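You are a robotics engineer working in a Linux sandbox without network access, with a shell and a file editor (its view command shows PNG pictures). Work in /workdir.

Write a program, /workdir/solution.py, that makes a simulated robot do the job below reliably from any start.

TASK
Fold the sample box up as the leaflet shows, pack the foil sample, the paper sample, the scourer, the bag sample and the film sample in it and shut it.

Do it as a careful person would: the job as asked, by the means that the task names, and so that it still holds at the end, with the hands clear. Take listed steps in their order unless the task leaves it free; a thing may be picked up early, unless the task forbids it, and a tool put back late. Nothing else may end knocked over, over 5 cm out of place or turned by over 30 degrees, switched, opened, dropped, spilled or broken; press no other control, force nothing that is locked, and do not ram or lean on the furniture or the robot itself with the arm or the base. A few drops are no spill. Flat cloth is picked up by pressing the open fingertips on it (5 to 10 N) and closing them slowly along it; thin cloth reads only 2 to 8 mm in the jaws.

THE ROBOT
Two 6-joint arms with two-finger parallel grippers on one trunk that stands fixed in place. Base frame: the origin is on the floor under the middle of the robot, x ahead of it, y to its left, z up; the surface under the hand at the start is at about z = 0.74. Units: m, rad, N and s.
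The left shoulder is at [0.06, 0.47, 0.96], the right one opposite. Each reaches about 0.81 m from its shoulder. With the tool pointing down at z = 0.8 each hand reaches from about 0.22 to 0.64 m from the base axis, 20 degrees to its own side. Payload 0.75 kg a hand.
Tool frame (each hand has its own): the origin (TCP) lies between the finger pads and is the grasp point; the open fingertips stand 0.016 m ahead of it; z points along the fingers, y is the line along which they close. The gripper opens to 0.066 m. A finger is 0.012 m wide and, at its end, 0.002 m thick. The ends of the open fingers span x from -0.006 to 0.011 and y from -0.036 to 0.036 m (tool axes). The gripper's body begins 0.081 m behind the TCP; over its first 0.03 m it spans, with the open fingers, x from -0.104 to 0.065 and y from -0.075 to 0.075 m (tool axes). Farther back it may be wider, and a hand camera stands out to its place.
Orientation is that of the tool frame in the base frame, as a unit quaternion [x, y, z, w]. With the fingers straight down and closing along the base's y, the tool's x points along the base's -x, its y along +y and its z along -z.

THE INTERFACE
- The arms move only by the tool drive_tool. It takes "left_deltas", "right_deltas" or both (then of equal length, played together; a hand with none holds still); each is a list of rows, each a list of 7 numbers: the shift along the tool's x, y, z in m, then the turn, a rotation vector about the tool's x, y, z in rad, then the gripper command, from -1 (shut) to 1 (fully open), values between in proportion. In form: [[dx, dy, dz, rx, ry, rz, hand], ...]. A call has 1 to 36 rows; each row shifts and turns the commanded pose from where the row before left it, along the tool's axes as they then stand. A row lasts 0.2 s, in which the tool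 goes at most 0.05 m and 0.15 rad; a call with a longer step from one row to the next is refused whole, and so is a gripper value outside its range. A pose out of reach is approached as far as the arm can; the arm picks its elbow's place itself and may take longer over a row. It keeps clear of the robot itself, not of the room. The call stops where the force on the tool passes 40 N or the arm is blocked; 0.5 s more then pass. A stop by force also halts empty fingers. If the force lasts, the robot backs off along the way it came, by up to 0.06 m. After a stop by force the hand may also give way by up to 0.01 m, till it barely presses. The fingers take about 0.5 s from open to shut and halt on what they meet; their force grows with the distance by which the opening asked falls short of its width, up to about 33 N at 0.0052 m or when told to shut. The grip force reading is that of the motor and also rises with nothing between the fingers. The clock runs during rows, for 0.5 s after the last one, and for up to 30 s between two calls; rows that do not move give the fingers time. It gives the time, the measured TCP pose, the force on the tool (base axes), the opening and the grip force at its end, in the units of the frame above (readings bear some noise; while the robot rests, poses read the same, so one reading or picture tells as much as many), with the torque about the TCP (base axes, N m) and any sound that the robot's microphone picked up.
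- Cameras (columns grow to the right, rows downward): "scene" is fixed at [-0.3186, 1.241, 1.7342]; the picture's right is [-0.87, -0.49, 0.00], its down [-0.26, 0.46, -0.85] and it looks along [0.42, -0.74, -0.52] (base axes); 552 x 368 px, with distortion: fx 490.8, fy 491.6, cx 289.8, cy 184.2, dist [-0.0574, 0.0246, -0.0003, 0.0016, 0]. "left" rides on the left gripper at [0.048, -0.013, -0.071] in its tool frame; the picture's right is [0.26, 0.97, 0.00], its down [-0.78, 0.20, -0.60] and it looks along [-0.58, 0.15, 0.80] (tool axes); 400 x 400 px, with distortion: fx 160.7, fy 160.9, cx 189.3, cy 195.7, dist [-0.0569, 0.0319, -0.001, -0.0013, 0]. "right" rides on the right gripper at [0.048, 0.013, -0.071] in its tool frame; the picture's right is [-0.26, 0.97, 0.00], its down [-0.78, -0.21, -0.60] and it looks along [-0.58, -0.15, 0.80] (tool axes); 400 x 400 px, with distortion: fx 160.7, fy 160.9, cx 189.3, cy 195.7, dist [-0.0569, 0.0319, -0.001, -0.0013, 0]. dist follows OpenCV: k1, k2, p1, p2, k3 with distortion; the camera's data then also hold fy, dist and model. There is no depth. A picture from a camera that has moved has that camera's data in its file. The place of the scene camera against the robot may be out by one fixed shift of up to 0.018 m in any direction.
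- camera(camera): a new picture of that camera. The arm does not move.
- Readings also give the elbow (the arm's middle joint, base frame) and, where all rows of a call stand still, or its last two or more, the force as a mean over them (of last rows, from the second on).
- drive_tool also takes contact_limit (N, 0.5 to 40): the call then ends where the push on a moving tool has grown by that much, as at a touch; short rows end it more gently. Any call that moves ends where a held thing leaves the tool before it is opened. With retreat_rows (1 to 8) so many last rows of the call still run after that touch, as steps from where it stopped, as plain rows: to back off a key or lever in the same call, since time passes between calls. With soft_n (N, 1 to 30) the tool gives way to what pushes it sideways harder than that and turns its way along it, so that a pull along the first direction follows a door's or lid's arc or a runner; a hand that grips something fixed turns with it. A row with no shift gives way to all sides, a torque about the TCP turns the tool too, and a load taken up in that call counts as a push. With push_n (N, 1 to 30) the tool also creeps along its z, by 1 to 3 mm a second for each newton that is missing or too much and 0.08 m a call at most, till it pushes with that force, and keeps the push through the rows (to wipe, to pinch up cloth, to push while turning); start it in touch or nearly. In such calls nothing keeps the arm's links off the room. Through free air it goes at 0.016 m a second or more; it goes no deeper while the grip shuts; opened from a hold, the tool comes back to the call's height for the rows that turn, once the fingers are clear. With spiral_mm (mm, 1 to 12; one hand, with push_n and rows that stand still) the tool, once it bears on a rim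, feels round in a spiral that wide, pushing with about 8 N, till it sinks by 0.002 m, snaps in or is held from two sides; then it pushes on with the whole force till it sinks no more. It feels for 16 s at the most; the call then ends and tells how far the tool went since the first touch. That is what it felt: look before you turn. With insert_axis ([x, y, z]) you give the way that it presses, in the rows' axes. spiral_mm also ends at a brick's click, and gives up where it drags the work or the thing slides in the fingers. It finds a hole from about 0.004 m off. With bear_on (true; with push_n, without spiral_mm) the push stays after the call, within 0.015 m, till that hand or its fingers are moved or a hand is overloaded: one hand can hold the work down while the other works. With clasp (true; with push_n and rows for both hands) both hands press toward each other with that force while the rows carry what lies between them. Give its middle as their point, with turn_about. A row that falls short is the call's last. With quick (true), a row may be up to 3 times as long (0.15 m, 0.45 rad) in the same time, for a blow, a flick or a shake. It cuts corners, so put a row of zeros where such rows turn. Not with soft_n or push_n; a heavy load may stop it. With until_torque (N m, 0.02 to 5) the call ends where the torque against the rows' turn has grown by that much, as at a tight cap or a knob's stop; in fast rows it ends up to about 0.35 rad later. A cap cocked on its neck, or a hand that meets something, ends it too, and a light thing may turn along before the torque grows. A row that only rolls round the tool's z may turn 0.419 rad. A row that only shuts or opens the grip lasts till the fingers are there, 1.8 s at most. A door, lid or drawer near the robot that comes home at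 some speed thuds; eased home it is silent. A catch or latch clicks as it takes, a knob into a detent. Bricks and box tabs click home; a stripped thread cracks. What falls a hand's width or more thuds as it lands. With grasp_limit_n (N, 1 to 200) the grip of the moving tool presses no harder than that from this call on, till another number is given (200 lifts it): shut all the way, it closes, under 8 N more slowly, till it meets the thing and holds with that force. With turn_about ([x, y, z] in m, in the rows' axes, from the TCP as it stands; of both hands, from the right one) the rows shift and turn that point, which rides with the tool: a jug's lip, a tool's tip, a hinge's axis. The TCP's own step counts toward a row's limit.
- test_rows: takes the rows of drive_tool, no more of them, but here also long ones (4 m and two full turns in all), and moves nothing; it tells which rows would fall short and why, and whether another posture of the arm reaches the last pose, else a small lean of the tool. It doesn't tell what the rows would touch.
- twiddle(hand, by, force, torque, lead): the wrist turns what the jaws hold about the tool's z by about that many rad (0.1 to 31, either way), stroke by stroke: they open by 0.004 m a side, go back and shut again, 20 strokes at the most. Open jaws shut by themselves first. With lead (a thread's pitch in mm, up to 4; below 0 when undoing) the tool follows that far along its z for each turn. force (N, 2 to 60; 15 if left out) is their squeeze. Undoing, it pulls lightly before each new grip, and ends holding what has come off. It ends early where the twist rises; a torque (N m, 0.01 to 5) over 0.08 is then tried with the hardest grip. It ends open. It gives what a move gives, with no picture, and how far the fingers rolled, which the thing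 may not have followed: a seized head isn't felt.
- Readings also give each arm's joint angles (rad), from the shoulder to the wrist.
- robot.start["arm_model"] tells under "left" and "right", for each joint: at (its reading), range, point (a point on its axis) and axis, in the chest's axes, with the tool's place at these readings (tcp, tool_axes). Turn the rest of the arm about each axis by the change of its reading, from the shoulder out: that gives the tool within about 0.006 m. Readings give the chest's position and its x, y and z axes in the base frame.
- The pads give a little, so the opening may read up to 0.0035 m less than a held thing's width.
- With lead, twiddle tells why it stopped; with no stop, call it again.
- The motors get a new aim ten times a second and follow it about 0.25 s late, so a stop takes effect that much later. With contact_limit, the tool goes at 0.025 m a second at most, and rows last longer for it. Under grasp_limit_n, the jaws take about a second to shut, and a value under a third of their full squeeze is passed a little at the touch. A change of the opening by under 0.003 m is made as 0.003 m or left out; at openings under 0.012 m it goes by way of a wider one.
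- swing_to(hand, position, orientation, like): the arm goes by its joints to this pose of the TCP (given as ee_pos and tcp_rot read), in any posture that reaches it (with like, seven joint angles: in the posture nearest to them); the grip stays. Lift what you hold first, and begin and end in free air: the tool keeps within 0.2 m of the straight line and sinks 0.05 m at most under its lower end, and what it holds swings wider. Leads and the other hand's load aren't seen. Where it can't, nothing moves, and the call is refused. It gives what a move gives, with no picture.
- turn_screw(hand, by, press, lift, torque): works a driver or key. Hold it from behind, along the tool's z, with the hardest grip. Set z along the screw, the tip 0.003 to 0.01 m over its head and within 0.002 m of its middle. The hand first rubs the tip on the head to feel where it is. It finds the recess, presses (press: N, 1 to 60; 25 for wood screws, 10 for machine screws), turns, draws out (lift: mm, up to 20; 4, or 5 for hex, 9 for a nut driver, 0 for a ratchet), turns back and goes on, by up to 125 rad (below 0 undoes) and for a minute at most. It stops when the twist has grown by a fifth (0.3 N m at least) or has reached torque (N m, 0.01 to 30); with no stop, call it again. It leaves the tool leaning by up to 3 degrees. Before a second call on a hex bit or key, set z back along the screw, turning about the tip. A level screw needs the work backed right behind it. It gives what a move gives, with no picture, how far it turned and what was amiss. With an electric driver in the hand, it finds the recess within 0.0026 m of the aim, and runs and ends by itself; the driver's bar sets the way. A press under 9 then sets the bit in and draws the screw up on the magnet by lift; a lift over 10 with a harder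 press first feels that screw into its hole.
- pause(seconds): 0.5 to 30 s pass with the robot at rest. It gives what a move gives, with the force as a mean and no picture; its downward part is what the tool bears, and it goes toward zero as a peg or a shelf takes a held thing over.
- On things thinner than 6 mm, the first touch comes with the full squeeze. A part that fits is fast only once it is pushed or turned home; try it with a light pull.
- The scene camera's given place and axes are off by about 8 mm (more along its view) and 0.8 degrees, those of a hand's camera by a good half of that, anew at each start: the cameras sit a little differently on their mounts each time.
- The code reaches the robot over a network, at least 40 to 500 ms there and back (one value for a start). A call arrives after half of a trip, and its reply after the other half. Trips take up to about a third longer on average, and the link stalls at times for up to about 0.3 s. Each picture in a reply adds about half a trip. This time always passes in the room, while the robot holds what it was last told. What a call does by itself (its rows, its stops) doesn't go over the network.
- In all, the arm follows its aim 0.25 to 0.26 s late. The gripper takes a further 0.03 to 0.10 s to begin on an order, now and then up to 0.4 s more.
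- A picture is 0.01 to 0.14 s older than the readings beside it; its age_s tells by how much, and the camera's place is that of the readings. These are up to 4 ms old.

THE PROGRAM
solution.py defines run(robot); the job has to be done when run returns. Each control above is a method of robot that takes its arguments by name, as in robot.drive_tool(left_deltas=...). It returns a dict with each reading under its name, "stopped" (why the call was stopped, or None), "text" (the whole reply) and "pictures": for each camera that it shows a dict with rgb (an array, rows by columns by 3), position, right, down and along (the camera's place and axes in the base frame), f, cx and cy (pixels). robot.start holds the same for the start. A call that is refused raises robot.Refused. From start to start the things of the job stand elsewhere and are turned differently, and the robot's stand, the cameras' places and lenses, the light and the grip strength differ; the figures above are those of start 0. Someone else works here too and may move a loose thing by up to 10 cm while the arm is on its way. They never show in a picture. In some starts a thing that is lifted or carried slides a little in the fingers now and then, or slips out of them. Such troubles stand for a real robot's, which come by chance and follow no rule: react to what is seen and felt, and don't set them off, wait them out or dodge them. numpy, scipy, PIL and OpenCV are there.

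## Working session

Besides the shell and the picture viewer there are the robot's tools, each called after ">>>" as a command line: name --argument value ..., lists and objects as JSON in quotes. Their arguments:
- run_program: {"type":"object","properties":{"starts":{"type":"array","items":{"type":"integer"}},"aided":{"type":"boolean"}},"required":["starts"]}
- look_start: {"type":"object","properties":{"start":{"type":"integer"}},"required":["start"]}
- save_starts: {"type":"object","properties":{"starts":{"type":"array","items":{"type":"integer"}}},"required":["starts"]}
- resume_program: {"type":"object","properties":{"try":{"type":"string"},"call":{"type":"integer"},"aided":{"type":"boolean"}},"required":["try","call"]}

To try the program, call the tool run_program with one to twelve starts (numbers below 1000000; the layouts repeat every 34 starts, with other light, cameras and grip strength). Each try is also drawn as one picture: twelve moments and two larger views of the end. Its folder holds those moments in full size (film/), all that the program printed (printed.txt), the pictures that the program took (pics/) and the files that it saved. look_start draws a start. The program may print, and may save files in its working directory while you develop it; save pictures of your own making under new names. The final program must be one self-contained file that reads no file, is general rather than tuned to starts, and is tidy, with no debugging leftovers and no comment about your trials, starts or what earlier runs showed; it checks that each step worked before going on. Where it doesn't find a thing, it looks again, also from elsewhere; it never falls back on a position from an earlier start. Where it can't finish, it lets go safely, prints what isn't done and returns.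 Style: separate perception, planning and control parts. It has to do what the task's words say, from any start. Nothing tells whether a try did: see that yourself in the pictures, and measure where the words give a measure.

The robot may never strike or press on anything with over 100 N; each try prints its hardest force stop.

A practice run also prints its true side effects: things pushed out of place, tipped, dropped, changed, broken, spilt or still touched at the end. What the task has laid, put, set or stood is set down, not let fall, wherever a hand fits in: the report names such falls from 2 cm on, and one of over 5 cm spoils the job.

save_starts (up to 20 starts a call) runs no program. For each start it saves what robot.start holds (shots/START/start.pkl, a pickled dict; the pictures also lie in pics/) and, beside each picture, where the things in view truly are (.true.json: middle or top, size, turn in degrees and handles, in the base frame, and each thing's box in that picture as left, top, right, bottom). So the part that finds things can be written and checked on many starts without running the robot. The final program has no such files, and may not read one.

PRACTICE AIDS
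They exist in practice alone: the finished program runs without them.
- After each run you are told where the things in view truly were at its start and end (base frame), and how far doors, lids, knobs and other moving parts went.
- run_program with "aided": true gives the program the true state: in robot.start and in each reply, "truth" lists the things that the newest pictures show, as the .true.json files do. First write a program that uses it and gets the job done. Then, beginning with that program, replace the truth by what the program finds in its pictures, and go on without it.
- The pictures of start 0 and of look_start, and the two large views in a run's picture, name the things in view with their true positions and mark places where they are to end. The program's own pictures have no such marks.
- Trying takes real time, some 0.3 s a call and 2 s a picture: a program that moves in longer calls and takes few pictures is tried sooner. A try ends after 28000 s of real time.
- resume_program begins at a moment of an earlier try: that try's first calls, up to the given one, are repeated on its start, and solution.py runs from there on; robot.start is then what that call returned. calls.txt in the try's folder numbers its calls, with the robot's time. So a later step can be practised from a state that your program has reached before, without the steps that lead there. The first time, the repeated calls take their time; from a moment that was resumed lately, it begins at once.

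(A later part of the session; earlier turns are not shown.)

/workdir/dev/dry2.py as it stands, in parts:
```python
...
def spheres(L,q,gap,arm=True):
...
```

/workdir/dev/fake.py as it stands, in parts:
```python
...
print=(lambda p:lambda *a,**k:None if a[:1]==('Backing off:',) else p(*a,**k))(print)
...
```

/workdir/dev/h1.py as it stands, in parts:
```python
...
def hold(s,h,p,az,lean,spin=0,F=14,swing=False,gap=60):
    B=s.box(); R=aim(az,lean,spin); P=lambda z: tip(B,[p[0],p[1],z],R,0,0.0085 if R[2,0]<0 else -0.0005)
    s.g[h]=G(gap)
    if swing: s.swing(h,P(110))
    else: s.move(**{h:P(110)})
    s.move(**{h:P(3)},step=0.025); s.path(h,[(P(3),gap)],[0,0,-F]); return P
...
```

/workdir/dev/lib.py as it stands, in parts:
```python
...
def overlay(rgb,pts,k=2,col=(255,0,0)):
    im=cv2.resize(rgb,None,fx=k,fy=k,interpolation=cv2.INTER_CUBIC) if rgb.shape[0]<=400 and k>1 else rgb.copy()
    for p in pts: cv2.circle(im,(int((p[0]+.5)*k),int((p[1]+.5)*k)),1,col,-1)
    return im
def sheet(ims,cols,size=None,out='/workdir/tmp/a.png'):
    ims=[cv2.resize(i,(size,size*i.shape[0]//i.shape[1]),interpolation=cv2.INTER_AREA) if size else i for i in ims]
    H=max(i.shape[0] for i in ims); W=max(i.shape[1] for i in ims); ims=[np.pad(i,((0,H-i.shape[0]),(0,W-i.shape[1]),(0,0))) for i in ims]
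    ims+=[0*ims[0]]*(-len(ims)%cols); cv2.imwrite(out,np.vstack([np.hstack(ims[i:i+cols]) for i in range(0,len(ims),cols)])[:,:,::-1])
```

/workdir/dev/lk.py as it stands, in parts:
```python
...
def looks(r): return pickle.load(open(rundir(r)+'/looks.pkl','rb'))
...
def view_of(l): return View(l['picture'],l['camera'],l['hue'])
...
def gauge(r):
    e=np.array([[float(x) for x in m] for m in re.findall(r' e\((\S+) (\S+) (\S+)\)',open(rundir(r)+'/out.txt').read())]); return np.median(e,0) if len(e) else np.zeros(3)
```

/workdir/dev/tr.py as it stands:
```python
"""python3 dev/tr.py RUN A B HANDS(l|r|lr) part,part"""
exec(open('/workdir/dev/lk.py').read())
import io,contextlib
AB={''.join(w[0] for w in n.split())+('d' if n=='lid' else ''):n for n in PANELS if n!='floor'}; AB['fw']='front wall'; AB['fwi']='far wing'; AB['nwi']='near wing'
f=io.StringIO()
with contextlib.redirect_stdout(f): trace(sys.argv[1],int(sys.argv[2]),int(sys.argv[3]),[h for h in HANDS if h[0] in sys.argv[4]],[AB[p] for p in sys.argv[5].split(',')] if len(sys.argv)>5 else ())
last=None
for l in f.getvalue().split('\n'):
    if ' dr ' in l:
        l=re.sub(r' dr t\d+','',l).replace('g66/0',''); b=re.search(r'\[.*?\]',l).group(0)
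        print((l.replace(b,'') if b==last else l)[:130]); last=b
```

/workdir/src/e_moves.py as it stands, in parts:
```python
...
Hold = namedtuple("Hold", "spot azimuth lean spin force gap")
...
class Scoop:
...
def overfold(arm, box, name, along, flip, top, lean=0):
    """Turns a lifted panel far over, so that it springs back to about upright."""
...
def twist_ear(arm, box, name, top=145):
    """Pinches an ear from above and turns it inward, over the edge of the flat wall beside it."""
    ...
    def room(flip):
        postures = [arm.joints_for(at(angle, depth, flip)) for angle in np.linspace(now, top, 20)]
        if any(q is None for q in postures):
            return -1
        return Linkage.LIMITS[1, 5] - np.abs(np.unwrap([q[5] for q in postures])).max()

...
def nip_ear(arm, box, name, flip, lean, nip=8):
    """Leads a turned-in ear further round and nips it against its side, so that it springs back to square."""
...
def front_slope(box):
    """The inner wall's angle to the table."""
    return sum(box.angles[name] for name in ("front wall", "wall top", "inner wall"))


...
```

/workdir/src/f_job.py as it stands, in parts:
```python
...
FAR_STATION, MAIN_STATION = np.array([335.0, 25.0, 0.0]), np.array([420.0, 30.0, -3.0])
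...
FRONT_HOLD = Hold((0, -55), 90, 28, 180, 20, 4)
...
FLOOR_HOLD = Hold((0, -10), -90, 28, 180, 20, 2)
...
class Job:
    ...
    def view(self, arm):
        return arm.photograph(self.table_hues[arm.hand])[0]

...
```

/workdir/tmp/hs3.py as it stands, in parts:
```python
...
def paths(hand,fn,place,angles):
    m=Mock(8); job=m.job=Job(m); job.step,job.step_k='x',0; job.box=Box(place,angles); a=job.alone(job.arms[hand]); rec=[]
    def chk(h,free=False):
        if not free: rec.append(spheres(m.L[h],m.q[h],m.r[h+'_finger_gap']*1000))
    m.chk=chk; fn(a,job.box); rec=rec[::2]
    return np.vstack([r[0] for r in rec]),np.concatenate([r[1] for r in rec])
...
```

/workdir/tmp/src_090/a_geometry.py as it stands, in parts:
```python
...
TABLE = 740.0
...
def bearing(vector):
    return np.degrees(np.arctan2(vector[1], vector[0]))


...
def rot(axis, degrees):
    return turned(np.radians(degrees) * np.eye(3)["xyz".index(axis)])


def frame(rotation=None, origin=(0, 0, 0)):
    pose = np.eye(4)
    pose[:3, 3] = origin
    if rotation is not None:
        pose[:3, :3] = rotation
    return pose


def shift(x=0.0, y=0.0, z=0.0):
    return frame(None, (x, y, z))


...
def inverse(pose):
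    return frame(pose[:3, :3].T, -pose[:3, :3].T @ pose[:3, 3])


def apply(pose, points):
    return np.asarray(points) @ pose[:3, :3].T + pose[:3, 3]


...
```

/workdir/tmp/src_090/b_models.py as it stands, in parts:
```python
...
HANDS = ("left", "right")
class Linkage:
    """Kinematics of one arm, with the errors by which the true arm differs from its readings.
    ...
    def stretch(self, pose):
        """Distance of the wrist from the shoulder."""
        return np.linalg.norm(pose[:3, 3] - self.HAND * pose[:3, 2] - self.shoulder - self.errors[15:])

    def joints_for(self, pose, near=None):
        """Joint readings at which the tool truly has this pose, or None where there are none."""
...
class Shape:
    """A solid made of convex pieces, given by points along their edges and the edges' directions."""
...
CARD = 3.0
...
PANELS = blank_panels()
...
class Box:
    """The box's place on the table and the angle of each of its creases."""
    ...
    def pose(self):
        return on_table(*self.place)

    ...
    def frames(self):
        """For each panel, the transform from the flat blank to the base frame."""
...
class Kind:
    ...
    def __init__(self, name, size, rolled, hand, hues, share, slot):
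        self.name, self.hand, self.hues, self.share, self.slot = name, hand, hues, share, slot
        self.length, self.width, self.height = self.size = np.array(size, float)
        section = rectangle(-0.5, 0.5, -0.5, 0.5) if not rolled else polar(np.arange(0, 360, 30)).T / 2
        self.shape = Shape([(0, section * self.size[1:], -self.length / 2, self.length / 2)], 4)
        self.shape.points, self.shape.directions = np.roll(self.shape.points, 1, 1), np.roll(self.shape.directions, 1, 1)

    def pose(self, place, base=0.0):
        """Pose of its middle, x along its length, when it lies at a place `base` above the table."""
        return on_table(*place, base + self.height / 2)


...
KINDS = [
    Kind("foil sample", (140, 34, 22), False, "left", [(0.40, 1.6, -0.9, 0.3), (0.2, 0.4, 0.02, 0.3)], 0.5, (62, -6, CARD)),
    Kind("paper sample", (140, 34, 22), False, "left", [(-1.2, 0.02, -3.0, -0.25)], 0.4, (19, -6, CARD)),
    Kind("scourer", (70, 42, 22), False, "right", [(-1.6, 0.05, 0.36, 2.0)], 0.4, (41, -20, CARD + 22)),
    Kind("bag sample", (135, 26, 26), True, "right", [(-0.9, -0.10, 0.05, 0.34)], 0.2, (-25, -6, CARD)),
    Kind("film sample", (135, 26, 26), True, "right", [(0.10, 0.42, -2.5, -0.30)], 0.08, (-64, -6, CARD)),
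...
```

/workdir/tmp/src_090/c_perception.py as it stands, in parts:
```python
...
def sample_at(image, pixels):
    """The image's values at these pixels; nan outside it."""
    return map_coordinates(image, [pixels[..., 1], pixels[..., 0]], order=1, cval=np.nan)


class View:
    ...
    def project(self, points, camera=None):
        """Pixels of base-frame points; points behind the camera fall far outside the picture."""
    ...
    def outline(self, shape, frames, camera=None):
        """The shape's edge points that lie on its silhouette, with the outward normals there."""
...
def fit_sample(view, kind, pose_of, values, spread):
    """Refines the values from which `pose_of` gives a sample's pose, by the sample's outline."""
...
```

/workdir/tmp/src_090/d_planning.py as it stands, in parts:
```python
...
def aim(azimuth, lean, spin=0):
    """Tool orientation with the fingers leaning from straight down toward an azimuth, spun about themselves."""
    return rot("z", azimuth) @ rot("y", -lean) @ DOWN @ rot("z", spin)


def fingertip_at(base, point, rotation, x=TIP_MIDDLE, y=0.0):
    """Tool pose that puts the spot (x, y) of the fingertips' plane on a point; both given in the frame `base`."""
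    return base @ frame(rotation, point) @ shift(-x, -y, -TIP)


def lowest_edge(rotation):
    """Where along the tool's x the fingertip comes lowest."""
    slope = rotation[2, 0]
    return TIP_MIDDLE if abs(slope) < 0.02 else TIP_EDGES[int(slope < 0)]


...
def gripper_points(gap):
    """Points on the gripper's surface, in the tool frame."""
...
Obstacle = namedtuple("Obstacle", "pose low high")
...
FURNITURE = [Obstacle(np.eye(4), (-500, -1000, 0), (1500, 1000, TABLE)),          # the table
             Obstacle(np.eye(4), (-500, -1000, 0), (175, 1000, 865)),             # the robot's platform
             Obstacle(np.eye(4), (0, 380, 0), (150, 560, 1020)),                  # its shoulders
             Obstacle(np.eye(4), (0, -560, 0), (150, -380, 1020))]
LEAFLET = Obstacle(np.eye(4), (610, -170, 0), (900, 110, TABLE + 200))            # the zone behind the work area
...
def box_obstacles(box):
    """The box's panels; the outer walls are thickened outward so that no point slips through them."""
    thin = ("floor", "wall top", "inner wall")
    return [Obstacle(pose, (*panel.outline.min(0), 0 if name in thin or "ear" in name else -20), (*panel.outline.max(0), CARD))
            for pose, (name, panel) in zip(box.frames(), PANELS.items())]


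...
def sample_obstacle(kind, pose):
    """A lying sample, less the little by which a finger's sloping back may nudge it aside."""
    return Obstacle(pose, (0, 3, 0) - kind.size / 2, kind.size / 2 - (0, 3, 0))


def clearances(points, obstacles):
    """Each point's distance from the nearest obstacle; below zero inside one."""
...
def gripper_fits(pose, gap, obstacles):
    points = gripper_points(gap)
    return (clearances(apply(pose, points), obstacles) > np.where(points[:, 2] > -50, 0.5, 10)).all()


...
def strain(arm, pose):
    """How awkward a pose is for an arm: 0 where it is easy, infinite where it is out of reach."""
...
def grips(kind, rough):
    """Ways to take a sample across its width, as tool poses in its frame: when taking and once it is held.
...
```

```bash
cd /workdir; cat dev/lib.py dev/fake.py; python3 - <<'P'
exec(open('/workdir/dev/lk.py').read())
ims=[]
for r in ('093_start37','093_start40','093_start44','093_start34','093_start47'):
    off=gauge(r)
    for l in looks(r):
        if 15<l['gap']<45 and l['step'].startswith(('pack','clear')):
            for k in KINDS:
                t=l['truth'].get(k.name)
                if t and t['centre'][2]>0.765 and t['n']>=l['n']-1:
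                    c=np.array(t['centre'])*1000+[*off[:2],0]; p=apply(inverse(l['tool']),c)
                    print(r[-2:],l['n'],k.name[:4],np.round(p,1),'tilt',t['tilt'],'lean %.0f'%np.degrees(np.arccos(-l['tool'][2,2])),'g%.1f'%l['gap'])
                    ims.append((k.name,l['picture']['rgb']))
seen={}
for n,i in ims: seen.setdefault(n,[]).append(i)
sel=[i for n in seen for i in seen[n][::2][:3]][:8]
while len(sel)<8: sel.append(sel[0]*0)
cv2.imwrite('tmp/a.png',np.vstack([np.hstack(sel[:4]),np.hstack(sel[4:8])])[...,::-1])
P
```

```text
import glob,json,pickle,sys,time,os
exec(''.join(open(f).read() for f in sorted(glob.glob('/workdir/src/[a-f]_*.py'))))
np.set_printoptions(precision=2,suppress=True,linewidth=200)
def load(f):
    c=json.load(open(f[:-4]+'.json')); c['rgb']=cv2.imread(f)[:,:,::-1].copy(); return c
def truth0(st):
    T={}
    for c in ('scene','left','right'):
        for t in json.load(open(f'/workdir/shots/{st%34}/pics/000_{c}.true.json'))['things']: T[t['name']]=t
    return T
def true_place(T):
    b=T['sample box']; return np.array([b['centre'][0]*1000,b['centre'][1]*1000,wrap(b['yaw']+180)])
def mount0(h):
    s=1 if h=='left' else -1
    return camera_of(dict(right=[.2563*s,.9666,0],down=[-.7763,.2052*s,-.596],along=[-.576,.1528*s,.803],position=[.0477,-.0126*s,-.0712]))
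def overlay(rgb,pts,k=2,col=(255,0,0)):
    im=cv2.resize(rgb,None,fx=k,fy=k,interpolation=cv2.INTER_CUBIC) if rgb.shape[0]<=400 and k>1 else rgb.copy()
    for p in pts: cv2.circle(im,(int((p[0]+.5)*k),int((p[1]+.5)*k)),1,col,-1)
    return im
def sheet(ims,cols,size=None,out='/workdir/tmp/a.png'):
    ims=[cv2.resize(i,(size,size*i.shape[0]//i.shape[1]),interpolation=cv2.INTER_AREA) if size else i for i in ims]
    H=max(i.shape[0] for i in ims); W=max(i.shape[1] for i in ims); ims=[np.pad(i,((0,H-i.shape[0]),(0,W-i.shape[1]),(0,0))) for i in ims]
    ims+=[0*ims[0]]*(-len(ims)%cols); cv2.imwrite(out,np.vstack([np.hstack(ims[i:i+cols]) for i in range(0,len(ims),cols)])[:,:,::-1])
Arm.photograph=lambda s,h=None:(s.link.call('camera',camera=s.hand),s.joints)
Arm.lead=lambda s,q,sense,force:np.zeros(6)
def _cal(s):
    s.box=Box(true_place(T))
    for hand,poses in CALIBRATION_POSES.items():
        arm=s.alone(s.arms[hand])
        for x,y,height,*o in poses: arm.swing(frame(aim(*o),(x,y,TABLE+height)))
Job.calibrate_arms=_cal
Job.update_box=lambda s,views,loose:None
_job=[None]; _init=Job.__init__
def _i(s,r): _init(s,r); _job[0]=s
Job.__init__=_i
def find_sample(views,kind,area,base=0.0):
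    t=T[kind.name]; return np.array(_job[0].lying.get(kind.name,[t['centre'][0]*1000,t['centre'][1]*1000,t['yaw']]),float)
shows_bare_table=lambda views,points:points[:,1].max()<470
_carry=Job.carry
def _c(s,kind,plan,height):
    s.kind=kind; s.events.append('%s%s%.1f'%(kind.name[:2],'>' if height>50 else '~',plan.cost)); r=_carry(s,kind,plan,height); s.kind=None; return r
Job.carry=_c
_bo=Job.back_off
def _b(s):
    import traceback; tb=sys.exc_info()[2]
    raise Trouble(str(sys.exc_info()[1])+' @'+'<'.join(f.name for f in traceback.extract_tb(tb)[::-1][1:7]))
Job.back_off=_b
print=(lambda p:lambda *a,**k:None if a[:1]==('Backing off:',) else p(*a,**k))(print)

WALLS={1:-594,16:-636,30:-624,20:-588,3:-660,8:-690,25:-670,27:-670,28:-660,7:-660,6:-660,12:-660,21:-600,13:-600,11:-600,18:-600,24:-600,31:-600,2:-600}
find_wall=lambda views:(450,WALLS.get(T.get('n'),-640),0)
37 64 pape [11.6 -3.   6.3] tilt 1 lean 23 g33.2
37 66 pape [17.2  0.1  4. ] tilt 0 lean 24 g33.2
37 85 foil [ 4.7  1.7 10.1] tilt 0 lean 0 g33.2
37 87 foil [ 9.3 -1.4 15.7] tilt 1 lean 0 g33.2
37 505 foil [-0.3 -0.9  9.6] tilt 0 lean 0 g33.2
37 507 foil [-0.1 -1.1 10.1] tilt 0 lean 0 g33.2
37 526 foil [-0.3 -1.1 10.6] tilt 0 lean 0 g33.2
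37 528 foil [ 0.3 -1.2 10.3] tilt 0 lean 0 g33.2
37 547 foil [ 0.6 -0.6 11. ] tilt 0 lean 0 g33.2
37 549 foil [ 0.1 -1.2 10.7] tilt 0 lean 0 g33.2
37 568 foil [-2.6 -0.9 10.8] tilt 0 lean 0 g33.2
37 570 foil [-2.6 -1.2 11.5] tilt 1 lean 0 g33.2
37 589 foil [-0.2 -1.3 11.1] tilt 0 lean 0 g33.2
37 591 foil [ 0.  -0.8 10.5] tilt 0 lean 0 g33.2
37 610 foil [ 2.1 -0.7 10.5] tilt 0 lean 0 g33.2
37 612 foil [ 2.2 -0.5 10.4] tilt 0 lean 0 g33.2
40 65 bag  [7.9 1.4 7. ] tilt 77 lean 0 g25.1
40 67 bag  [7.7 2.5 7.5] tilt 77 lean 0 g25.1
40 87 foil [ 2.1 -1.1 12.3] tilt 0 lean 0 g33.1
40 89 foil [ 3.  -1.9 12.2] tilt 0 lean 0 g33.1
40 505 foil [ 3.4 -2.6 11.3] tilt 0 lean 0 g33.3
40 507 foil [ 3.3 -1.5 11.6] tilt 0 lean 0 g33.3
40 526 foil [ 6.8 -2.6 10. ] tilt 0 lean 0 g33.3
40 528 foil [ 7.1 -1.9 10.5] tilt 0 lean 0 g33.3
40 547 foil [ 5.2 -2.4 10.2] tilt 0 lean 0 g33.3
40 549 foil [ 5.5 -1.6 10.4] tilt 1 lean 0 g33.3
40 568 foil [ 6.2 -1.9  9.6] tilt 1 lean 0 g33.3
40 570 foil [ 6.  -2.6  9.7] tilt 1 lean 0 g33.3
40 589 foil [ 3.5 -2.1 10. ] tilt 0 lean 0 g33.1
40 591 foil [ 4.1 -2.2  9.3] tilt 0 lean 0 g33.1
40 610 foil [ 3.7 -2.  11.3] tilt 0 lean 0 g33.3
40 612 foil [ 3.3 -1.9 11.1] tilt 0 lean 1 g33.3
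44 65 bag  [27.1  1.1  8.6] tilt 75 lean 0 g25.2
44 67 bag  [28.4  0.3  8.7] tilt 75 lean 0 g25.2
44 87 pape [ 5.3  1.2 11.2] tilt 0 lean 0 g33.3
44 89 pape [ 6.3  1.1 10.8] tilt 0 lean 0 g33.3
47 65 film [6.3 0.  9.5] tilt 90 lean 0 g25.4
47 67 film [6.1 0.8 9.8] tilt 90 lean 0 g25.4
47 86 bag  [6.2 0.9 8.6] tilt 76 lean 0 g25.1
47 88 bag  [6.4 0.7 8.2] tilt 76 lean 0 g25.1
47 108 pape [ 0.1 -1.8  9.6] tilt 0 lean 0 g33.2
47 110 pape [-0.1 -1.5  9.5] tilt 1 lean 0 g33.2
```

View /workdir/tmp/a.png

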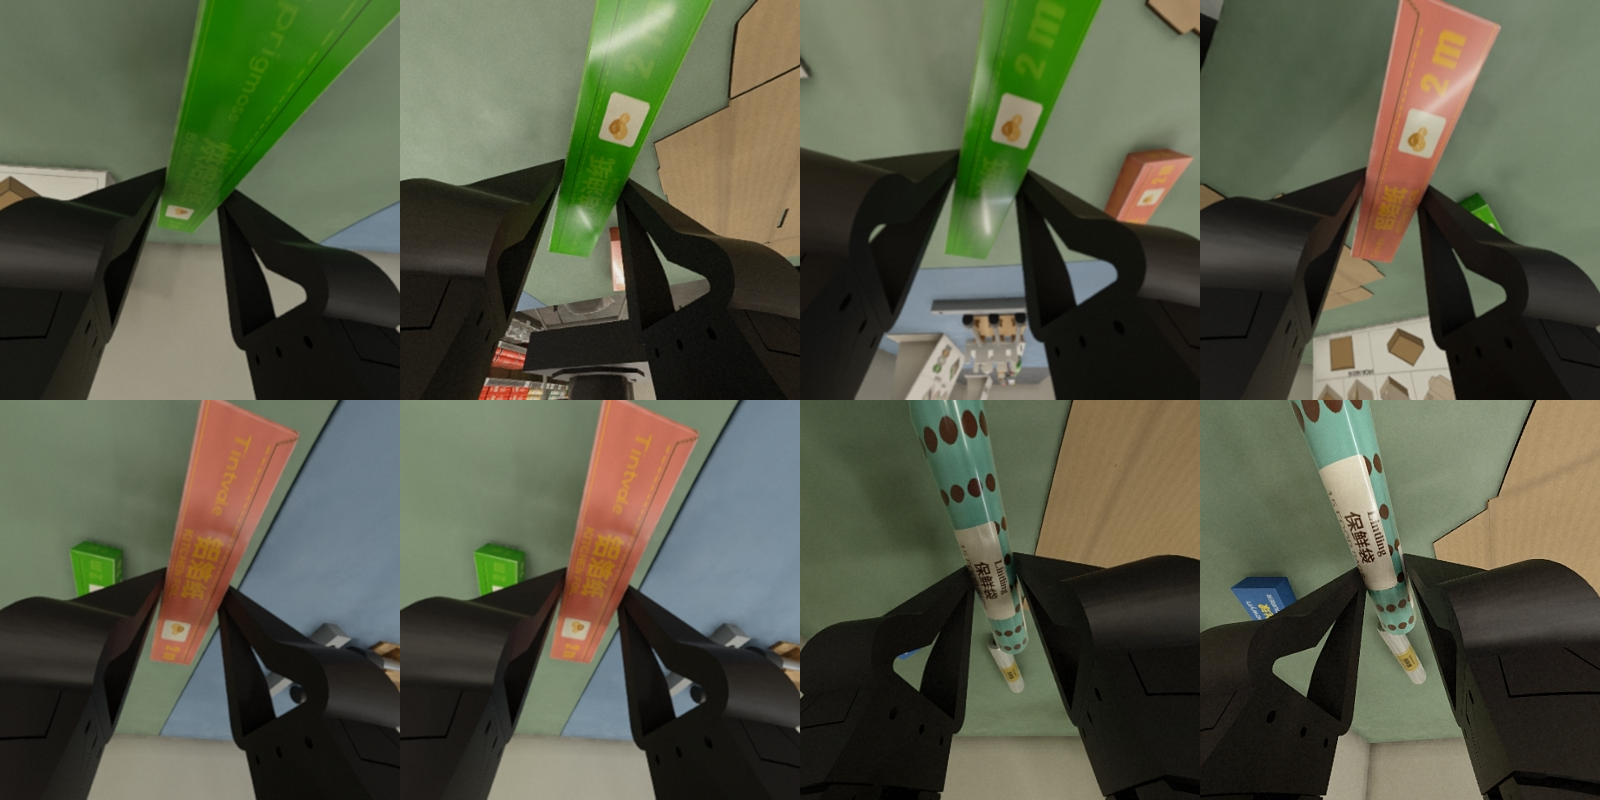

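```bash
cd /workdir; cat > tmp/ps.py <<'P'
exec(open('/workdir/dev/lib.py').read())
A={n:90 for n in PANELS if n!='floor'}; A.update({'back wall':18,'lid':3,'flap':57})
L={h:Linkage(h) for h in HANDS}
def best(place,i):
    box=Box(place,A); kind=KINDS[i]; arm=L[kind.hand]
    slot=lambda k,yaw:box.pose@frame(rot('z',yaw),(*k.slot[:2],k.slot[2]+k.height/2))
    obs=FURNITURE+[LEAFLET]+box_obstacles(box)+[sample_obstacle(k,slot(k,90)) for k in KINDS[:i]]
    out=[]
    for g in grips(kind,False):
        put=slot(kind,90)@g.held; c=g.cost+strain(arm,put)
        if c<99 and gripper_fits(put,kind.width+3,obs): out.append((c,round(np.degrees(np.arccos(-put[2,2]))),round(arm.stretch(put))))
    return '%4.1f/%2d/%d n%-2d'%(*min(out),len(out)) if out else '      -       '
for yaw in (-8,0,8):
  for x in (370,395,420):
    for y in (15,35,55): print(x,y,yaw,*[best((x,y,yaw),i) for i in range(5)],sep='  ')
P
python3 tmp/ps.py
```

```text
370  15  -8   2.9/18/555 n4    1.0/12/537 n10   1.2/12/539 n16   0.8/12/520 n12   0.4/ 6/526 n11
370  35  -8   1.7/18/541 n7    0.5/ 6/537 n12   1.3/18/536 n14   1.0/12/537 n10   0.8/12/523 n9 
370  55  -8   1.2/12/540 n10   0.0/ 0/533 n14   1.6/24/534 n12   1.2/18/535 n7    1.2/18/521 n7 
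395  15  -8   4.4/18/573 n2    1.5/18/539 n8    1.4/18/538 n14   0.8/12/534 n10   0.7/ 6/538 n10
395  35  -8   3.2/18/559 n4    1.0/12/538 n11   1.6/24/535 n12   1.2/18/532 n8    0.8/12/535 n8 
395  55  -8   2.1/18/545 n7    0.6/ 6/537 n13   2.0/30/534 n10   1.6/24/530 n6    1.2/18/533 n6 
420  15  -8        -          2.3/24/544 n5    1.9/24/538 n12   1.2/18/530 n8    0.8/12/531 n8 
420  35  -8   4.7/18/577 n2    1.6/24/530 n8    2.1/30/537 n10   1.6/24/528 n6    1.2/18/529 n6 
420  55  -8   3.6/18/564 n4    1.2/18/528 n11   2.5/36/536 n8    2.0/30/527 n5    2.1/18/545 n4 
370  15  0   1.9/18/544 n6    0.8/12/532 n10   1.2/18/533 n15   0.7/ 6/539 n12   0.0/ 0/535 n12
370  35  0   1.2/18/529 n8    0.4/ 6/533 n12   1.6/24/532 n13   1.0/12/537 n10   0.6/ 6/537 n10
370  55  0   0.8/12/530 n10   0.0/ 0/531 n14   2.0/30/532 n11   1.3/18/536 n8    0.8/12/536 n8 
395  15  0   3.4/18/561 n4    1.2/18/531 n8    1.6/24/534 n12   0.8/12/535 n10   0.4/ 6/532 n11
395  35  0   2.2/18/547 n5    0.8/12/532 n10   2.0/30/535 n11   1.2/18/534 n8    0.8/12/530 n9 
395  55  0   1.2/18/533 n8    0.4/ 6/534 n12   2.5/36/536 n9    1.6/24/533 n6    1.2/18/529 n7 
420  15  0   4.9/18/579 n1    1.6/24/534 n6    2.3/30/539 n10   1.2/18/533 n9    0.8/12/527 n10
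420  35  0   3.7/18/565 n3    1.2/18/534 n8    2.8/42/533 n9    1.6/24/532 n6    1.2/18/526 n7 
420  55  0   2.6/18/552 n5    0.8/12/535 n10   3.3/48/536 n7    2.0/30/533 n5    1.8/18/542 n5 
370  15  8   1.2/18/532 n6    0.8/12/527 n10   1.6/24/532 n14   0.7/ 6/538 n12   0.0/ 0/528 n13
370  35  8   0.8/12/535 n9    0.4/ 6/530 n12   2.0/30/534 n12   1.1/12/539 n10   0.4/ 6/532 n11
370  55  8   0.6/ 6/538 n10   0.0/ 0/529 n13   2.6/36/537 n10   1.6/18/539 n8    0.8/12/532 n9 
395  15  8   2.4/18/549 n4    1.2/18/524 n8    2.2/30/538 n12   0.9/12/536 n11   0.4/ 6/527 n12
395  35  8   1.2/18/535 n6    0.8/12/527 n10   2.8/42/535 n10   1.4/18/537 n8    0.8/12/527 n10
395  55  8   1.1/12/538 n8    0.4/ 6/530 n12   3.6/48/540 n7    1.9/24/539 n6    1.2/18/528 n8 
420  15  8   3.9/18/567 n2    1.6/24/525 n6    3.2/48/534 n9    1.4/18/537 n9    0.8/12/524 n10
420  35  8   2.7/18/554 n4    1.2/18/527 n8    4.1/48/546 n7    1.9/24/539 n6    1.2/18/525 n8 
420  55  8   1.7/18/540 n6    0.8/12/530 n10   5.2/48/559 n4    2.5/30/541 n4    1.7/18/541 n6 
```

```bash
cd /workdir; cat > tmp/hs5.py <<'P'
exec(open('/workdir/tmp/hs3.py').read())
def boxclear(hold,place,angles):
    b=Box(place,angles); r=aim(hold.azimuth,hold.lean,hold.spin); Tt=fingertip_at(b.pose,(*hold.spot,CARD),r,lowest_edge(r))
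    pts=[]
    for back in range(0,90,4):
        s=min(back,63)/63
        for x in np.linspace(-0.5-26*s,8.5+22*s,6): pts+=[(x,k*(hold.gap/2+d),16-back) for k in (1,-1) for d in np.linspace(0,2+29*s,4)]
    P=apply(Tt,np.vstack([pts,gripper_points(hold.gap)])); P=P[P[:,2]>TABLE+14]
    obs=[Obstacle(pose,(*p.outline.min(0),0),(*p.outline.max(0),CARD)) for pose,(n,p) in zip(b.frames(),PANELS.items()) if pose[2,2]<0.8]
    return round(clearances(P,obs).min()) if obs else None
if 'GO' not in globals():
  for e in (92,85,80,75):
    A={'far side':88,'far front ear':e,'far back ear':e}
    print(e,[boxclear(h,MAIN_STATION,A) for h in (Hold((28,-24),80,28,180,20,40),Hold((30,-30),80,28,180,20,40),Hold((30,30),-85,30,180,14,40),FRONT_HOLD,FLOOR_HOLD)])
P
python3 tmp/hs5.py;  python3 dev/tr.py 093_start37 226 232 r fbe,fs | cut -c1-140; python3 dev/tr.py 093_start40 283 292 l ffe,fs | cut -c1-140;
```

```text
92 [-1, -1, -1, 17, 28]
85 [-1, -1, -1, 17, 27]
80 [1, -1, -1, 18, 27]
75 [4, 0, -1, 19, 28]
227 [417 27 -3.3]  r(28 -24 6)g40/0 F(-14 -14 7) 81 91 
228 [417 28 -3.3]  r(28 -25 5)g40/0 F(2 4 15) 81 91 
230 [417 27 -3.3]  r(28 -24 5)g40/0 F(2 6 17) 81 91 
231   r(28 -24 5)g40/0 F(-0 0 17) 81 91 
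232 [419 26 -3.3]  r(29 -25 6)g40/0 F(2 1 16) 81 91 
284 [423 17 -5.5]  l(-68 126 192)g35/0 F(11 -11 1) 91 86 
285   l(-68 126 193)g35/0 F(11 -10 0) 91 86 
288 [427 17 -6.5]  l(24 24 7)g40/0 F(-14 12 9) 80 91 
289 [428 17 -6.5]  l(24 24 6)g40/0 F(7 -6 10) 80 87 
291   l(24 24 6)g40/0 F(5 -5 13) 80 86 
292   l(24 24 6)g40/0 F(4 -3 13) 80 86 
```

```bash
cd /workdir; cat > tmp/hs6.py <<'P'
GO=1
exec(open('/workdir/tmp/hs5.py').read())
def search(hand,fns,place,angles,xs,ys,azs,leans,spins,gap,top=5,pref=None):
    PR=[paths(hand,f,place,{**angles,**a}) for f,a in fns]; P=np.vstack([p for p,r in PR]); r=np.concatenate([r for p,r in PR])
    L=Linkage('left' if hand=='right' else 'right'); out=[]
    for x,y,az,lean,spin in itertools.product(xs,ys,azs,leans,spins):
        h=Hold((x,y),az,lean,spin,20,gap); R=aim(az,lean,spin); Tt=fingertip_at(Box(place).pose,(x,y,CARD),R,lowest_edge(R)); q=L.joints_for(Tt); q2=L.joints_for(shift(z=107)@Tt)
        if q is None or q2 is None or L.stretch(Tt)>548 or q[4]<.3 or min(L.room(q),L.room(q2))<.17: continue
        bc=boxclear(h,place,angles); bc=99 if bc is None else bc
        if bc<7: continue
        Q,t=spheres(L,q,gap); ap=(cdist(P,Q)-r[:,None]-t).min()
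        out.append((min(ap,32)+min(bc,13),h[:4],round(ap),bc,round(L.stretch(Tt))))
    for o in sorted(out)[::-1][:top]: print('  ',*o[1:])
FARA={'far side':90,'far front ear':94,'far back ear':94}
print('front')
search('left',[(lambda a,b:overfold(a,b,'near side',-50,-1,163,10),{'near side':17}),(lambda a,b:twist_ear(a,b,'near front ear'),{'near side':86,'near front ear':-35}),(lambda a,b:nip_ear(a,b,'near front ear',-1,10),{'near side':86})],MAIN_STATION,FARA,(0,12,24,50,65),(-55,-40,-25,-10),(65,80,95,110),(20,28,36),(0,90,180,-90),4)
print('back')
search('right',[(lambda a,b:twist_ear(a,b,'near back ear'),{'near side':86,'near back ear':-35}),(lambda a,b:nip_ear(a,b,'near back ear',1,-5),{'near side':86})],MAIN_STATION,{**FARA,'near side':88,'near front ear':94},(0,12,24,50,65),(55,40,25,10),(-65,-80,-95,-110),(20,28,36),(0,90,180,-90),4)
P
time python3 tmp/hs6.py
```

```text
front
   ((12, -55), 65, 28, 180) 32 15 480
   ((12, -55), 80, 36, 90) 33 12 472
   ((0, -55), 95, 36, 180) 31 13 484
   ((12, -55), 80, 36, 180) 36 11 470
   ((12, -55), 65, 28, 90) 30 17 481
back
   ((65, 10), -65, 20, 180) 36 14 540
   ((50, 10), -80, 20, 180) 43 18 539
   ((24, 25), -65, 36, -90) 45 15 455
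   ((24, 25), -65, 28, 180) 43 13 475
   ((24, 25), -65, 28, -90) 41 15 476
real	0m5.326s
user	0m5.407s
sys	0m0.095s
```

```bash
cd /workdir; cat > tmp/hs7.py <<'P'
s=open('/workdir/tmp/hs6.py').read(); exec(s[:s.index('FARA=')].replace("min(ap,32)+min(bc,13)","min(ap,26)+min(bc,12)-y/5").replace("round(L.stretch(Tt))))","round(L.stretch(Tt)),round(q[4],2)))"))
A={n:90 for n in PANELS if 'side' in n or 'ear' in n and 'wing' not in n or n in('front wall','wall top','inner wall')}
for al in (245,220):
  print('near',al); search('right',[(lambda a,b:overfold(a,b,'near wing',al,-1,175),{'near wing':19})],MAIN_STATION,A,(-20,10,40,70),(-120,-150,-170,-190,-210),(-70,-85,-100),(36,48,60),(0,90,180,-90),2,3)
  print('far',al); search('right',[(lambda a,b:overfold(a,b,'far wing',-al,1,175),{'far wing':19})],MAIN_STATION,{**A,'near wing':92},(20,-10,-40,-60),(-120,-150,-170,-190,-210),(-70,-85,-100),(36,48,60),(0,90,180,-90),2,3)
P
time python3 tmp/hs7.py;  python3 dev/tr.py 093_start37 436 458 r nwi,fwi | cut -c1-140;
```

```text
near 245
   ((10, -120), -70, 36, 90) 48 12 548 0.48
   ((10, -120), -85, 48, 0) 73 11 545 0.56
   ((10, -120), -70, 60, 0) 88 10 505 0.4
far 245
   ((20, -120), -70, 60, 180) 87 13 510 0.41
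   ((20, -120), -70, 60, 0) 95 13 512 0.4
   ((20, -120), -70, 48, 180) 66 10 528 0.3
near 220
   ((10, -120), -70, 36, 90) 26 12 548 0.48
   ((10, -120), -85, 48, 0) 53 11 545 0.56
   ((10, -120), -70, 60, 0) 66 10 505 0.4
far 220
   ((20, -120), -70, 60, 180) 64 13 510 0.41
   ((20, -120), -70, 60, 0) 72 13 512 0.4
   ((20, -120), -70, 48, 180) 42 10 528 0.3
437 [428 17 -7.3]  r(-26 -356 219) F(-9 -4 -3) 19 20 
438 [428 16 -7.3]  r(-26 -354 220) F(-7 -4 -2) 19 20 
440   r(-128 -244 29) F(3 3 6) 19 20 
441   r(-128 -244 11) F(3 4 5) 19 20 
442 [427 18 -5.3]  r(-107 -244 25)g66/2 F(-13 -4 -6) 42 20 
443 [427 20 -4.3]  r(-51 -245 31)g66/1 F(-16 -9 4) 129 20 
444   r(-40 -245 13)g65/0 F(-8 -6 9) 166 20 
445   r(-46 -246 10)g65/0 F(9 5 8) 170 20 
446   r(-96 -243 97) F(-1 -2 -10) 92 20 
452   r(126 -246 28) F(5 2 5) 92 20 
453   r(127 -242 6) F(3 2 4) 92 20 
454 [427 19 -5.3]  r(99 -243 30)g66/1 F(26 9 -5) 92 54 
455 [427 18 -5.3]  r(47 -241 33)g66/1 F(21 8 -5) 92 130 
456   r(36 -240 10)g65/0 F(8 2 13) 92 172 
457   r(89 -241 98) F(-3 -2 -8) 92 90 
real	0m2.616s
user	0m2.619s
sys	0m0.111s
```

```bash
cd /workdir; cat > tmp/ih.py <<'P'
exec(open('/workdir/dev/lk.py').read())
rng=np.random.default_rng(0); ims=[]
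def held_pose(view,kind,tool,held):
    def pose_of(v): return shift(*tool[:3,:3]@[v[0],v[3],v[1]])@held@frame(rot('y',v[2]))
    v=fit_sample(view,kind,pose_of,np.zeros(4),[8,6,5,1]); return pose_of(v),v
for r in sys.argv[1:] or ('093_start37','093_start40','093_start44','093_start34','093_start47'):
    off=gauge(r)
    for l in looks(r):
        if 15<l['gap']<45 and l['step'].startswith(('pack','clear')) and (l['n']<530 or len(sys.argv)>1):
            for k in KINDS:
                t=l['truth'].get(k.name)
                if t and t['centre'][2]>0.765 and t['n']>=l['n']-1:
                    c=np.array(t['centre'])*1000+[*off[:2],0]; p=apply(inverse(l['tool']),c); v=view_of(l); out=[]
                    R=rot('z',bearing(l['tool'][:2,1])+90)
                    for d in ((0,0),(8,0),(-8,0),(0,-6),(6,5)):
                        P,val=held_pose(v,k,l['tool'],frame(R,apply(l['tool'],p*[1,0,1]+[d[0],0,d[1]])))
                        out.append('(%.0f %.0f %.0f)'%(*(apply(inverse(l['tool']),P[:3,3])-p)[::2],val[2]))
                    print(r[-2:],l['n'],k.name[:4],*out)
                    o=v.outline(k.shape,P[None]); ims.append(overlay(l['picture']['rgb'],o.pixels,1,(255,255,0)))
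sheet(ims[::3][:8],4)
P
python3 tmp/ih.py
```

```text
37 64 pape (1 -1 0) (3 -2 2) (-1 -1 -0) (2 -2 0) (2 -1 1)
37 66 pape (-3 3 3) (-1 1 2) (-6 3 1) (-3 -1 -0) (5 3 2)
37 85 foil (0 2 1) (-2 3 -0) (-4 3 -1) (0 2 1) (1 2 1)
37 87 foil (-4 1 2) (-3 1 2) (-4 1 2) (-3 1 2) (6 2 2)
37 505 foil (1 2 -0) (4 1 0) (0 2 -0) (4 1 0) (4 1 0)
37 507 foil (1 2 -0) (4 1 1) (0 2 -0) (4 1 1) (4 1 1)
37 526 foil (1 2 -1) (4 1 -0) (0 2 -1) (4 1 -0) (4 1 -0)
37 528 foil (-0 3 -1) (4 2 0) (-1 3 -1) (3 2 0) (4 2 0)
40 65 bag  (1 3 -4) (3 2 -3) (-6 6 -4) (-7 2 -3) (1 3 -3)
40 67 bag  (-1 3 -4) (3 2 -3) (-6 5 -5) (-1 3 -4) (1 3 -3)
40 87 foil (-1 2 1) (-0 1 1) (-1 2 1) (-1 1 1) (-0 2 1)
40 89 foil (-0 1 1) (8 0 1) (-8 1 1) (-0 1 1) (6 2 1)
40 505 foil (-0 1 1) (8 -0 1) (-8 1 1) (-0 1 1) (6 1 1)
40 507 foil (-0 1 1) (8 -1 1) (-8 1 1) (-0 0 1) (6 1 1)
40 526 foil (0 1 0) (8 -0 -0) (-8 1 -0) (0 -1 -0) (6 2 1)
40 528 foil (0 0 0) (8 -0 0) (-8 0 -0) (-0 -2 -0) (6 1 1)
44 65 bag  (-3 3 -2) (9 2 -2) (-7 -1 3) (-3 -7 0) (7 6 -1)
44 67 bag  (6 2 -1) (10 1 -0) (-6 3 -2) (-1 -2 -3) (8 4 1)
44 87 pape (2 -3 -1) (2 -3 -1) (1 -2 -1) (2 -3 -1) (2 -3 -1)
44 89 pape (0 -2 -1) (1 -2 -1) (-1 -1 -1) (1 -2 -1) (1 -2 -1)
47 65 film (-8 4 -3) (-3 2 -2) (-9 4 -3) (-7 3 -3) (-5 4 -2)
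47 67 film (-7 2 -3) (-3 1 -2) (-10 3 -4) (-6 2 -3) (-4 3 -2)
47 86 bag  (2 4 -3) (5 3 -2) (-1 6 -3) (4 1 -5) (3 5 -2)
47 88 bag  (1 4 -4) (5 3 -3) (-9 6 -2) (-0 -9 1) (3 5 -2)
47 108 pape (-1 -0 -1) (-0 -1 -1) (-2 -0 -1) (-1 -1 -1) (-1 -1 -1)
47 110 pape (0 -0 -1) (8 1 1) (-8 -0 -1) (0 -0 -1) (6 1 -0)
```

```bash
cd /workdir; cat > tmp/ih2.py <<'P'
exec(open('/workdir/dev/lk.py').read())
ims=[];oth=[]
for r,n,k in (('40',89,0),('44',65,3),('47',65,4),('47',110,1)):
    r='093_start'+r; off=gauge(r); k=KINDS[k]; l=[l for l in looks(r) if l['n']==n][0]; t=l['truth'][k.name]; v=view_of(l)
    P=frame(rot('z',bearing(l['tool'][:2,1])+90),np.array(t['centre'])*1000+[*off[:2],0]); o=v.outline(k.shape,P[None])
    ims.append(overlay(l['picture']['rgb'],o.pixels,1,(255,255,0))); m=np.where(np.isnan(v.other)[...,None],[0,0,120],np.nan_to_num(v.other)[...,None]*255).astype(np.uint8); oth.append(m)
sheet(ims+oth,4)
P
python3 tmp/ih2.py
```

```text
(no output)
```

View /workdir/tmp/a.png

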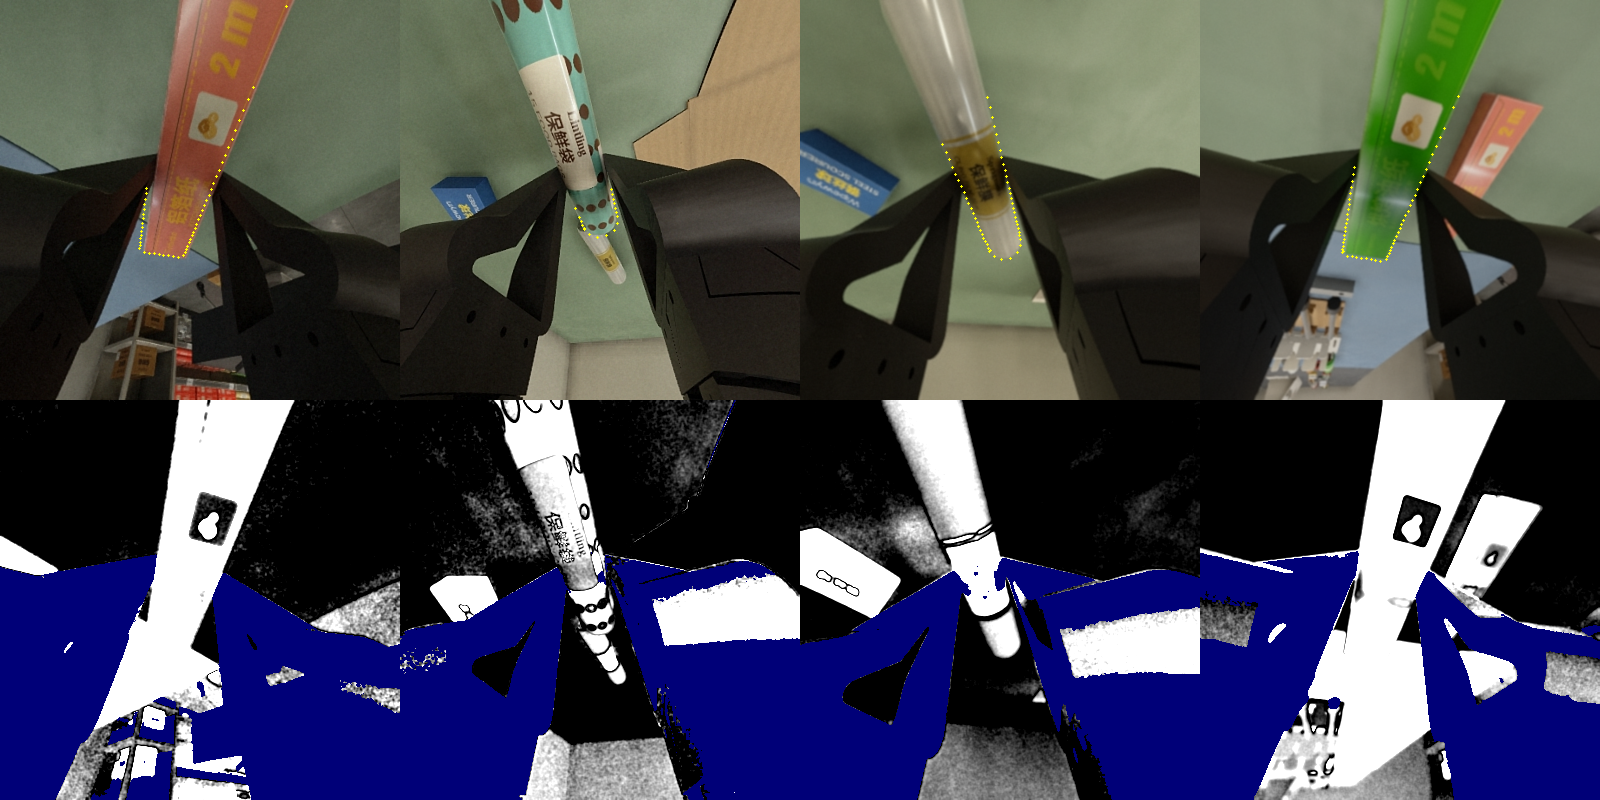

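```bash
cd /workdir; python3 - <<'P'
import re
p='src/b_models.py'; s=open(p).read()
s=s.replace("""        self.shape = Shape([(0, section * self.size[1:], -self.length / 2, self.length / 2)], 4)
""","""        cuts = np.linspace(-0.5, 0.5, 8) * self.length
        self.shape = Shape([(0, section * self.size[1:], low, high) for low, high in zip(cuts, cuts[1:])], 3)
""")
open(p,'w').write(s)
P
python3 tmp/ih.py; python3 tmp/ih2.py
```

```text
37 64 pape (2 -3 -0) (2 -3 -0) (0 -2 -0) (2 -3 -0) (2 -3 -0)
37 66 pape (-3 0 1) (-2 -0 1) (-5 2 0) (-2 -1 1) (-2 -0 1)
37 85 foil (-2 3 -0) (0 2 0) (-3 3 -0) (-1 2 -0) (-1 2 0)
37 87 foil (-3 1 2) (-2 0 2) (-6 1 1) (-3 0 2) (9 1 2)
37 505 foil (2 2 -0) (3 1 0) (0 2 -1) (3 2 0) (3 2 0)
37 507 foil (2 1 0) (3 1 0) (1 2 -0) (3 1 0) (3 1 0)
37 526 foil (1 2 -1) (4 2 -0) (-1 3 -1) (4 1 -0) (4 2 -0)
37 528 foil (0 3 -1) (3 2 0) (-2 3 -1) (3 2 -0) (3 2 0)
40 65 bag  (-2 5 -3) (3 3 -2) (-7 6 -4) (-6 3 -1) (-2 5 -3)
40 67 bag  (-1 3 -4) (2 2 -3) (-7 5 -5) (-7 4 -4) (-1 3 -4)
40 87 foil (-1 2 1) (-0 2 1) (-1 2 1) (-1 2 1) (-1 2 1)
40 89 foil (0 1 1) (9 2 1) (-8 1 1) (1 1 1) (6 2 1)
40 505 foil (1 1 1) (9 1 1) (-8 1 1) (0 1 1) (7 2 1)
40 507 foil (0 1 1) (8 1 1) (-8 1 1) (1 1 1) (8 1 1)
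40 526 foil (3 2 -0) (8 2 -0) (-6 2 -0) (3 2 -0) (6 2 -0)
40 528 foil (1 1 -0) (11 1 -0) (-6 1 -0) (3 1 -0) (6 1 -0)
44 65 bag  (-5 6 -1) (7 4 -2) (-18 5 0) (-6 0 5) (5 5 -2)
44 67 bag  (1 3 -2) (10 2 -0) (-4 3 -1) (-2 2 -1) (9 2 -1)
44 87 pape (3 -2 -0) (4 -3 0) (-0 -2 -1) (3 -2 -0) (4 -3 0)
44 89 pape (1 -1 -0) (5 -2 1) (-1 -1 -1) (2 -2 -0) (4 -2 0)
47 65 film (-4 4 -0) (-2 4 0) (-10 5 -3) (-1 3 -0) (-2 4 0)
47 67 film (-8 3 -3) (-5 2 -2) (-11 4 -4) (-8 3 -4) (-5 3 -2)
47 86 bag  (2 5 -2) (4 4 -2) (-0 6 -3) (2 5 -2) (3 5 -2)
47 88 bag  (2 6 -2) (5 5 -1) (-5 6 -2) (-4 -3 6) (4 5 -1)
47 108 pape (-1 -1 -1) (0 -1 -1) (-1 -0 -1) (-0 -1 -1) (-0 -1 -1)
47 110 pape (2 -1 -1) (9 -1 -1) (-7 -0 -1) (0 -1 -1) (8 -1 -1)
```

```bash
cd /workdir; cat > tmp/ih3.py <<'P'
exec(open('/workdir/dev/lk.py').read())
def find_slide(first, second, mount, kind, held):
    """How far a sample has slid along its length, risen and pitched in the jaws between two views of it."""
    face = np.mgrid[-0.48:0.481:2 / kind.length, -0.25:0.26:0.125, 0.5:1].reshape(3, -1).T * kind.size
    def pattern(view, slides):
        poses = np.array([inverse(mount) @ inverse(held) @ frame(rot("y", pitch), (x, 0, z)) for x, z, pitch in slides])
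        pixels = view.project(face @ poses[:, :3, :3].transpose(0, 2, 1) + poses[:, None, :3, 3], np.eye(4))
        return np.stack([sample_at(view.hue[..., k], pixels) for k in (0, 1)], -1)
    reference = pattern(first, [(0, 0, 0)])
    best = np.zeros(3)
    for steps, count in (((2, 3, 5), (10, 3, 4)), ((0.7, 1, 1.5), (3, 3, 3))):
        slides = best + np.array(list(itertools.product(*(range(-n, n + 1) for n in count)))) * steps
        difference = pattern(second, slides) - reference
        difference -= np.nanmedian(difference, 1, keepdims=True)
        cost = np.nanmean(np.minimum(np.abs(difference), 0.3), (1, 2)) * (1 + np.linalg.norm(slides, axis=1) / 100)
        best = slides[np.nanargmin(cost)]
    return best, np.nanmin(cost)
for r in sys.argv[1:] or ('093_start37','093_start40','093_start44','093_start34','093_start47'):
    off=gauge(r); prev=None
    for l in looks(r):
        if 15<l['gap']<45 and l['step'].startswith(('pack','clear')) and (l['n']<530 or len(sys.argv)>1):
            for k in KINDS:
                t=l['truth'].get(k.name)
                if t and t['centre'][2]>0.765 and t['n']>=l['n']-1:
                    c=np.array(t['centre'])*1000+[*off[:2],0]; R=rot('z',bearing(l['tool'][:2,1])+90); P=frame(R,c); v=view_of(l)
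                    if prev and prev[0]['n']==l['n']-2:
                        l0,P0,v0=prev; held=inverse(P0)@l0['tool']; held[1,3]=0; t0=time.time()
                        s,c=find_slide(v0,v,inverse(l['tool'])@l['camera'],k,held)
                        print(r[-2:],l['n'],k.name[:4],s,'%.3f'%c,'true',(held@inverse(l['tool'])@P)[[0,2],3].round(1),'%.1fs'%(time.time()-t0))
                    prev=(l,P,v)
P
python3 tmp/ih3.py
```

```text
37 66 pape [1.4 0.  0. ] 0.197 true [ 6.  -0.1] 0.2s
37 87 foil [ 0.  -5.   1.5] 0.109 true [ 4.5 -5.6] 0.2s
37 507 foil [0. 0. 0.] 0.005 true [ 0.2 -0.5] 0.2s
37 528 foil [0. 0. 0.] 0.006 true [0.6 0.3] 0.2s
40 67 bag  [0. 0. 0.] 0.024 true [-0.2 -0.5] 0.2s
40 89 foil [0. 0. 0.] 0.061 true [1.  0.2] 0.2s
40 507 foil [0. 0. 0.] 0.011 true [-0.1 -0.3] 0.2s
40 528 foil [0. 0. 0.] 0.011 true [ 0.3 -0.6] 0.1s
44 67 bag  [0. 0. 0.] 0.050 true [ 1.3 -0.1] 0.1s
44 89 pape [0. 0. 0.] 0.125 true [0.9 0.5] 0.2s
47 67 film [0. 0. 0.] 0.018 true [-0.2 -0.3] 0.1s
47 88 bag  [0. 0. 0.] 0.019 true [0.2 0.3] 0.1s
47 110 pape [0. 0. 0.] 0.173 true [-0.2  0.1] 0.1s
```

```bash
cd /workdir; python3 - <<'P'
exec(open('/workdir/dev/lk.py').read())
L={l['n']:l for l in looks('093_start37')}
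sheet([L[n]['picture']['rgb'] for n in (64,66,85,87)],4)
P
```

```text
(no output)
```

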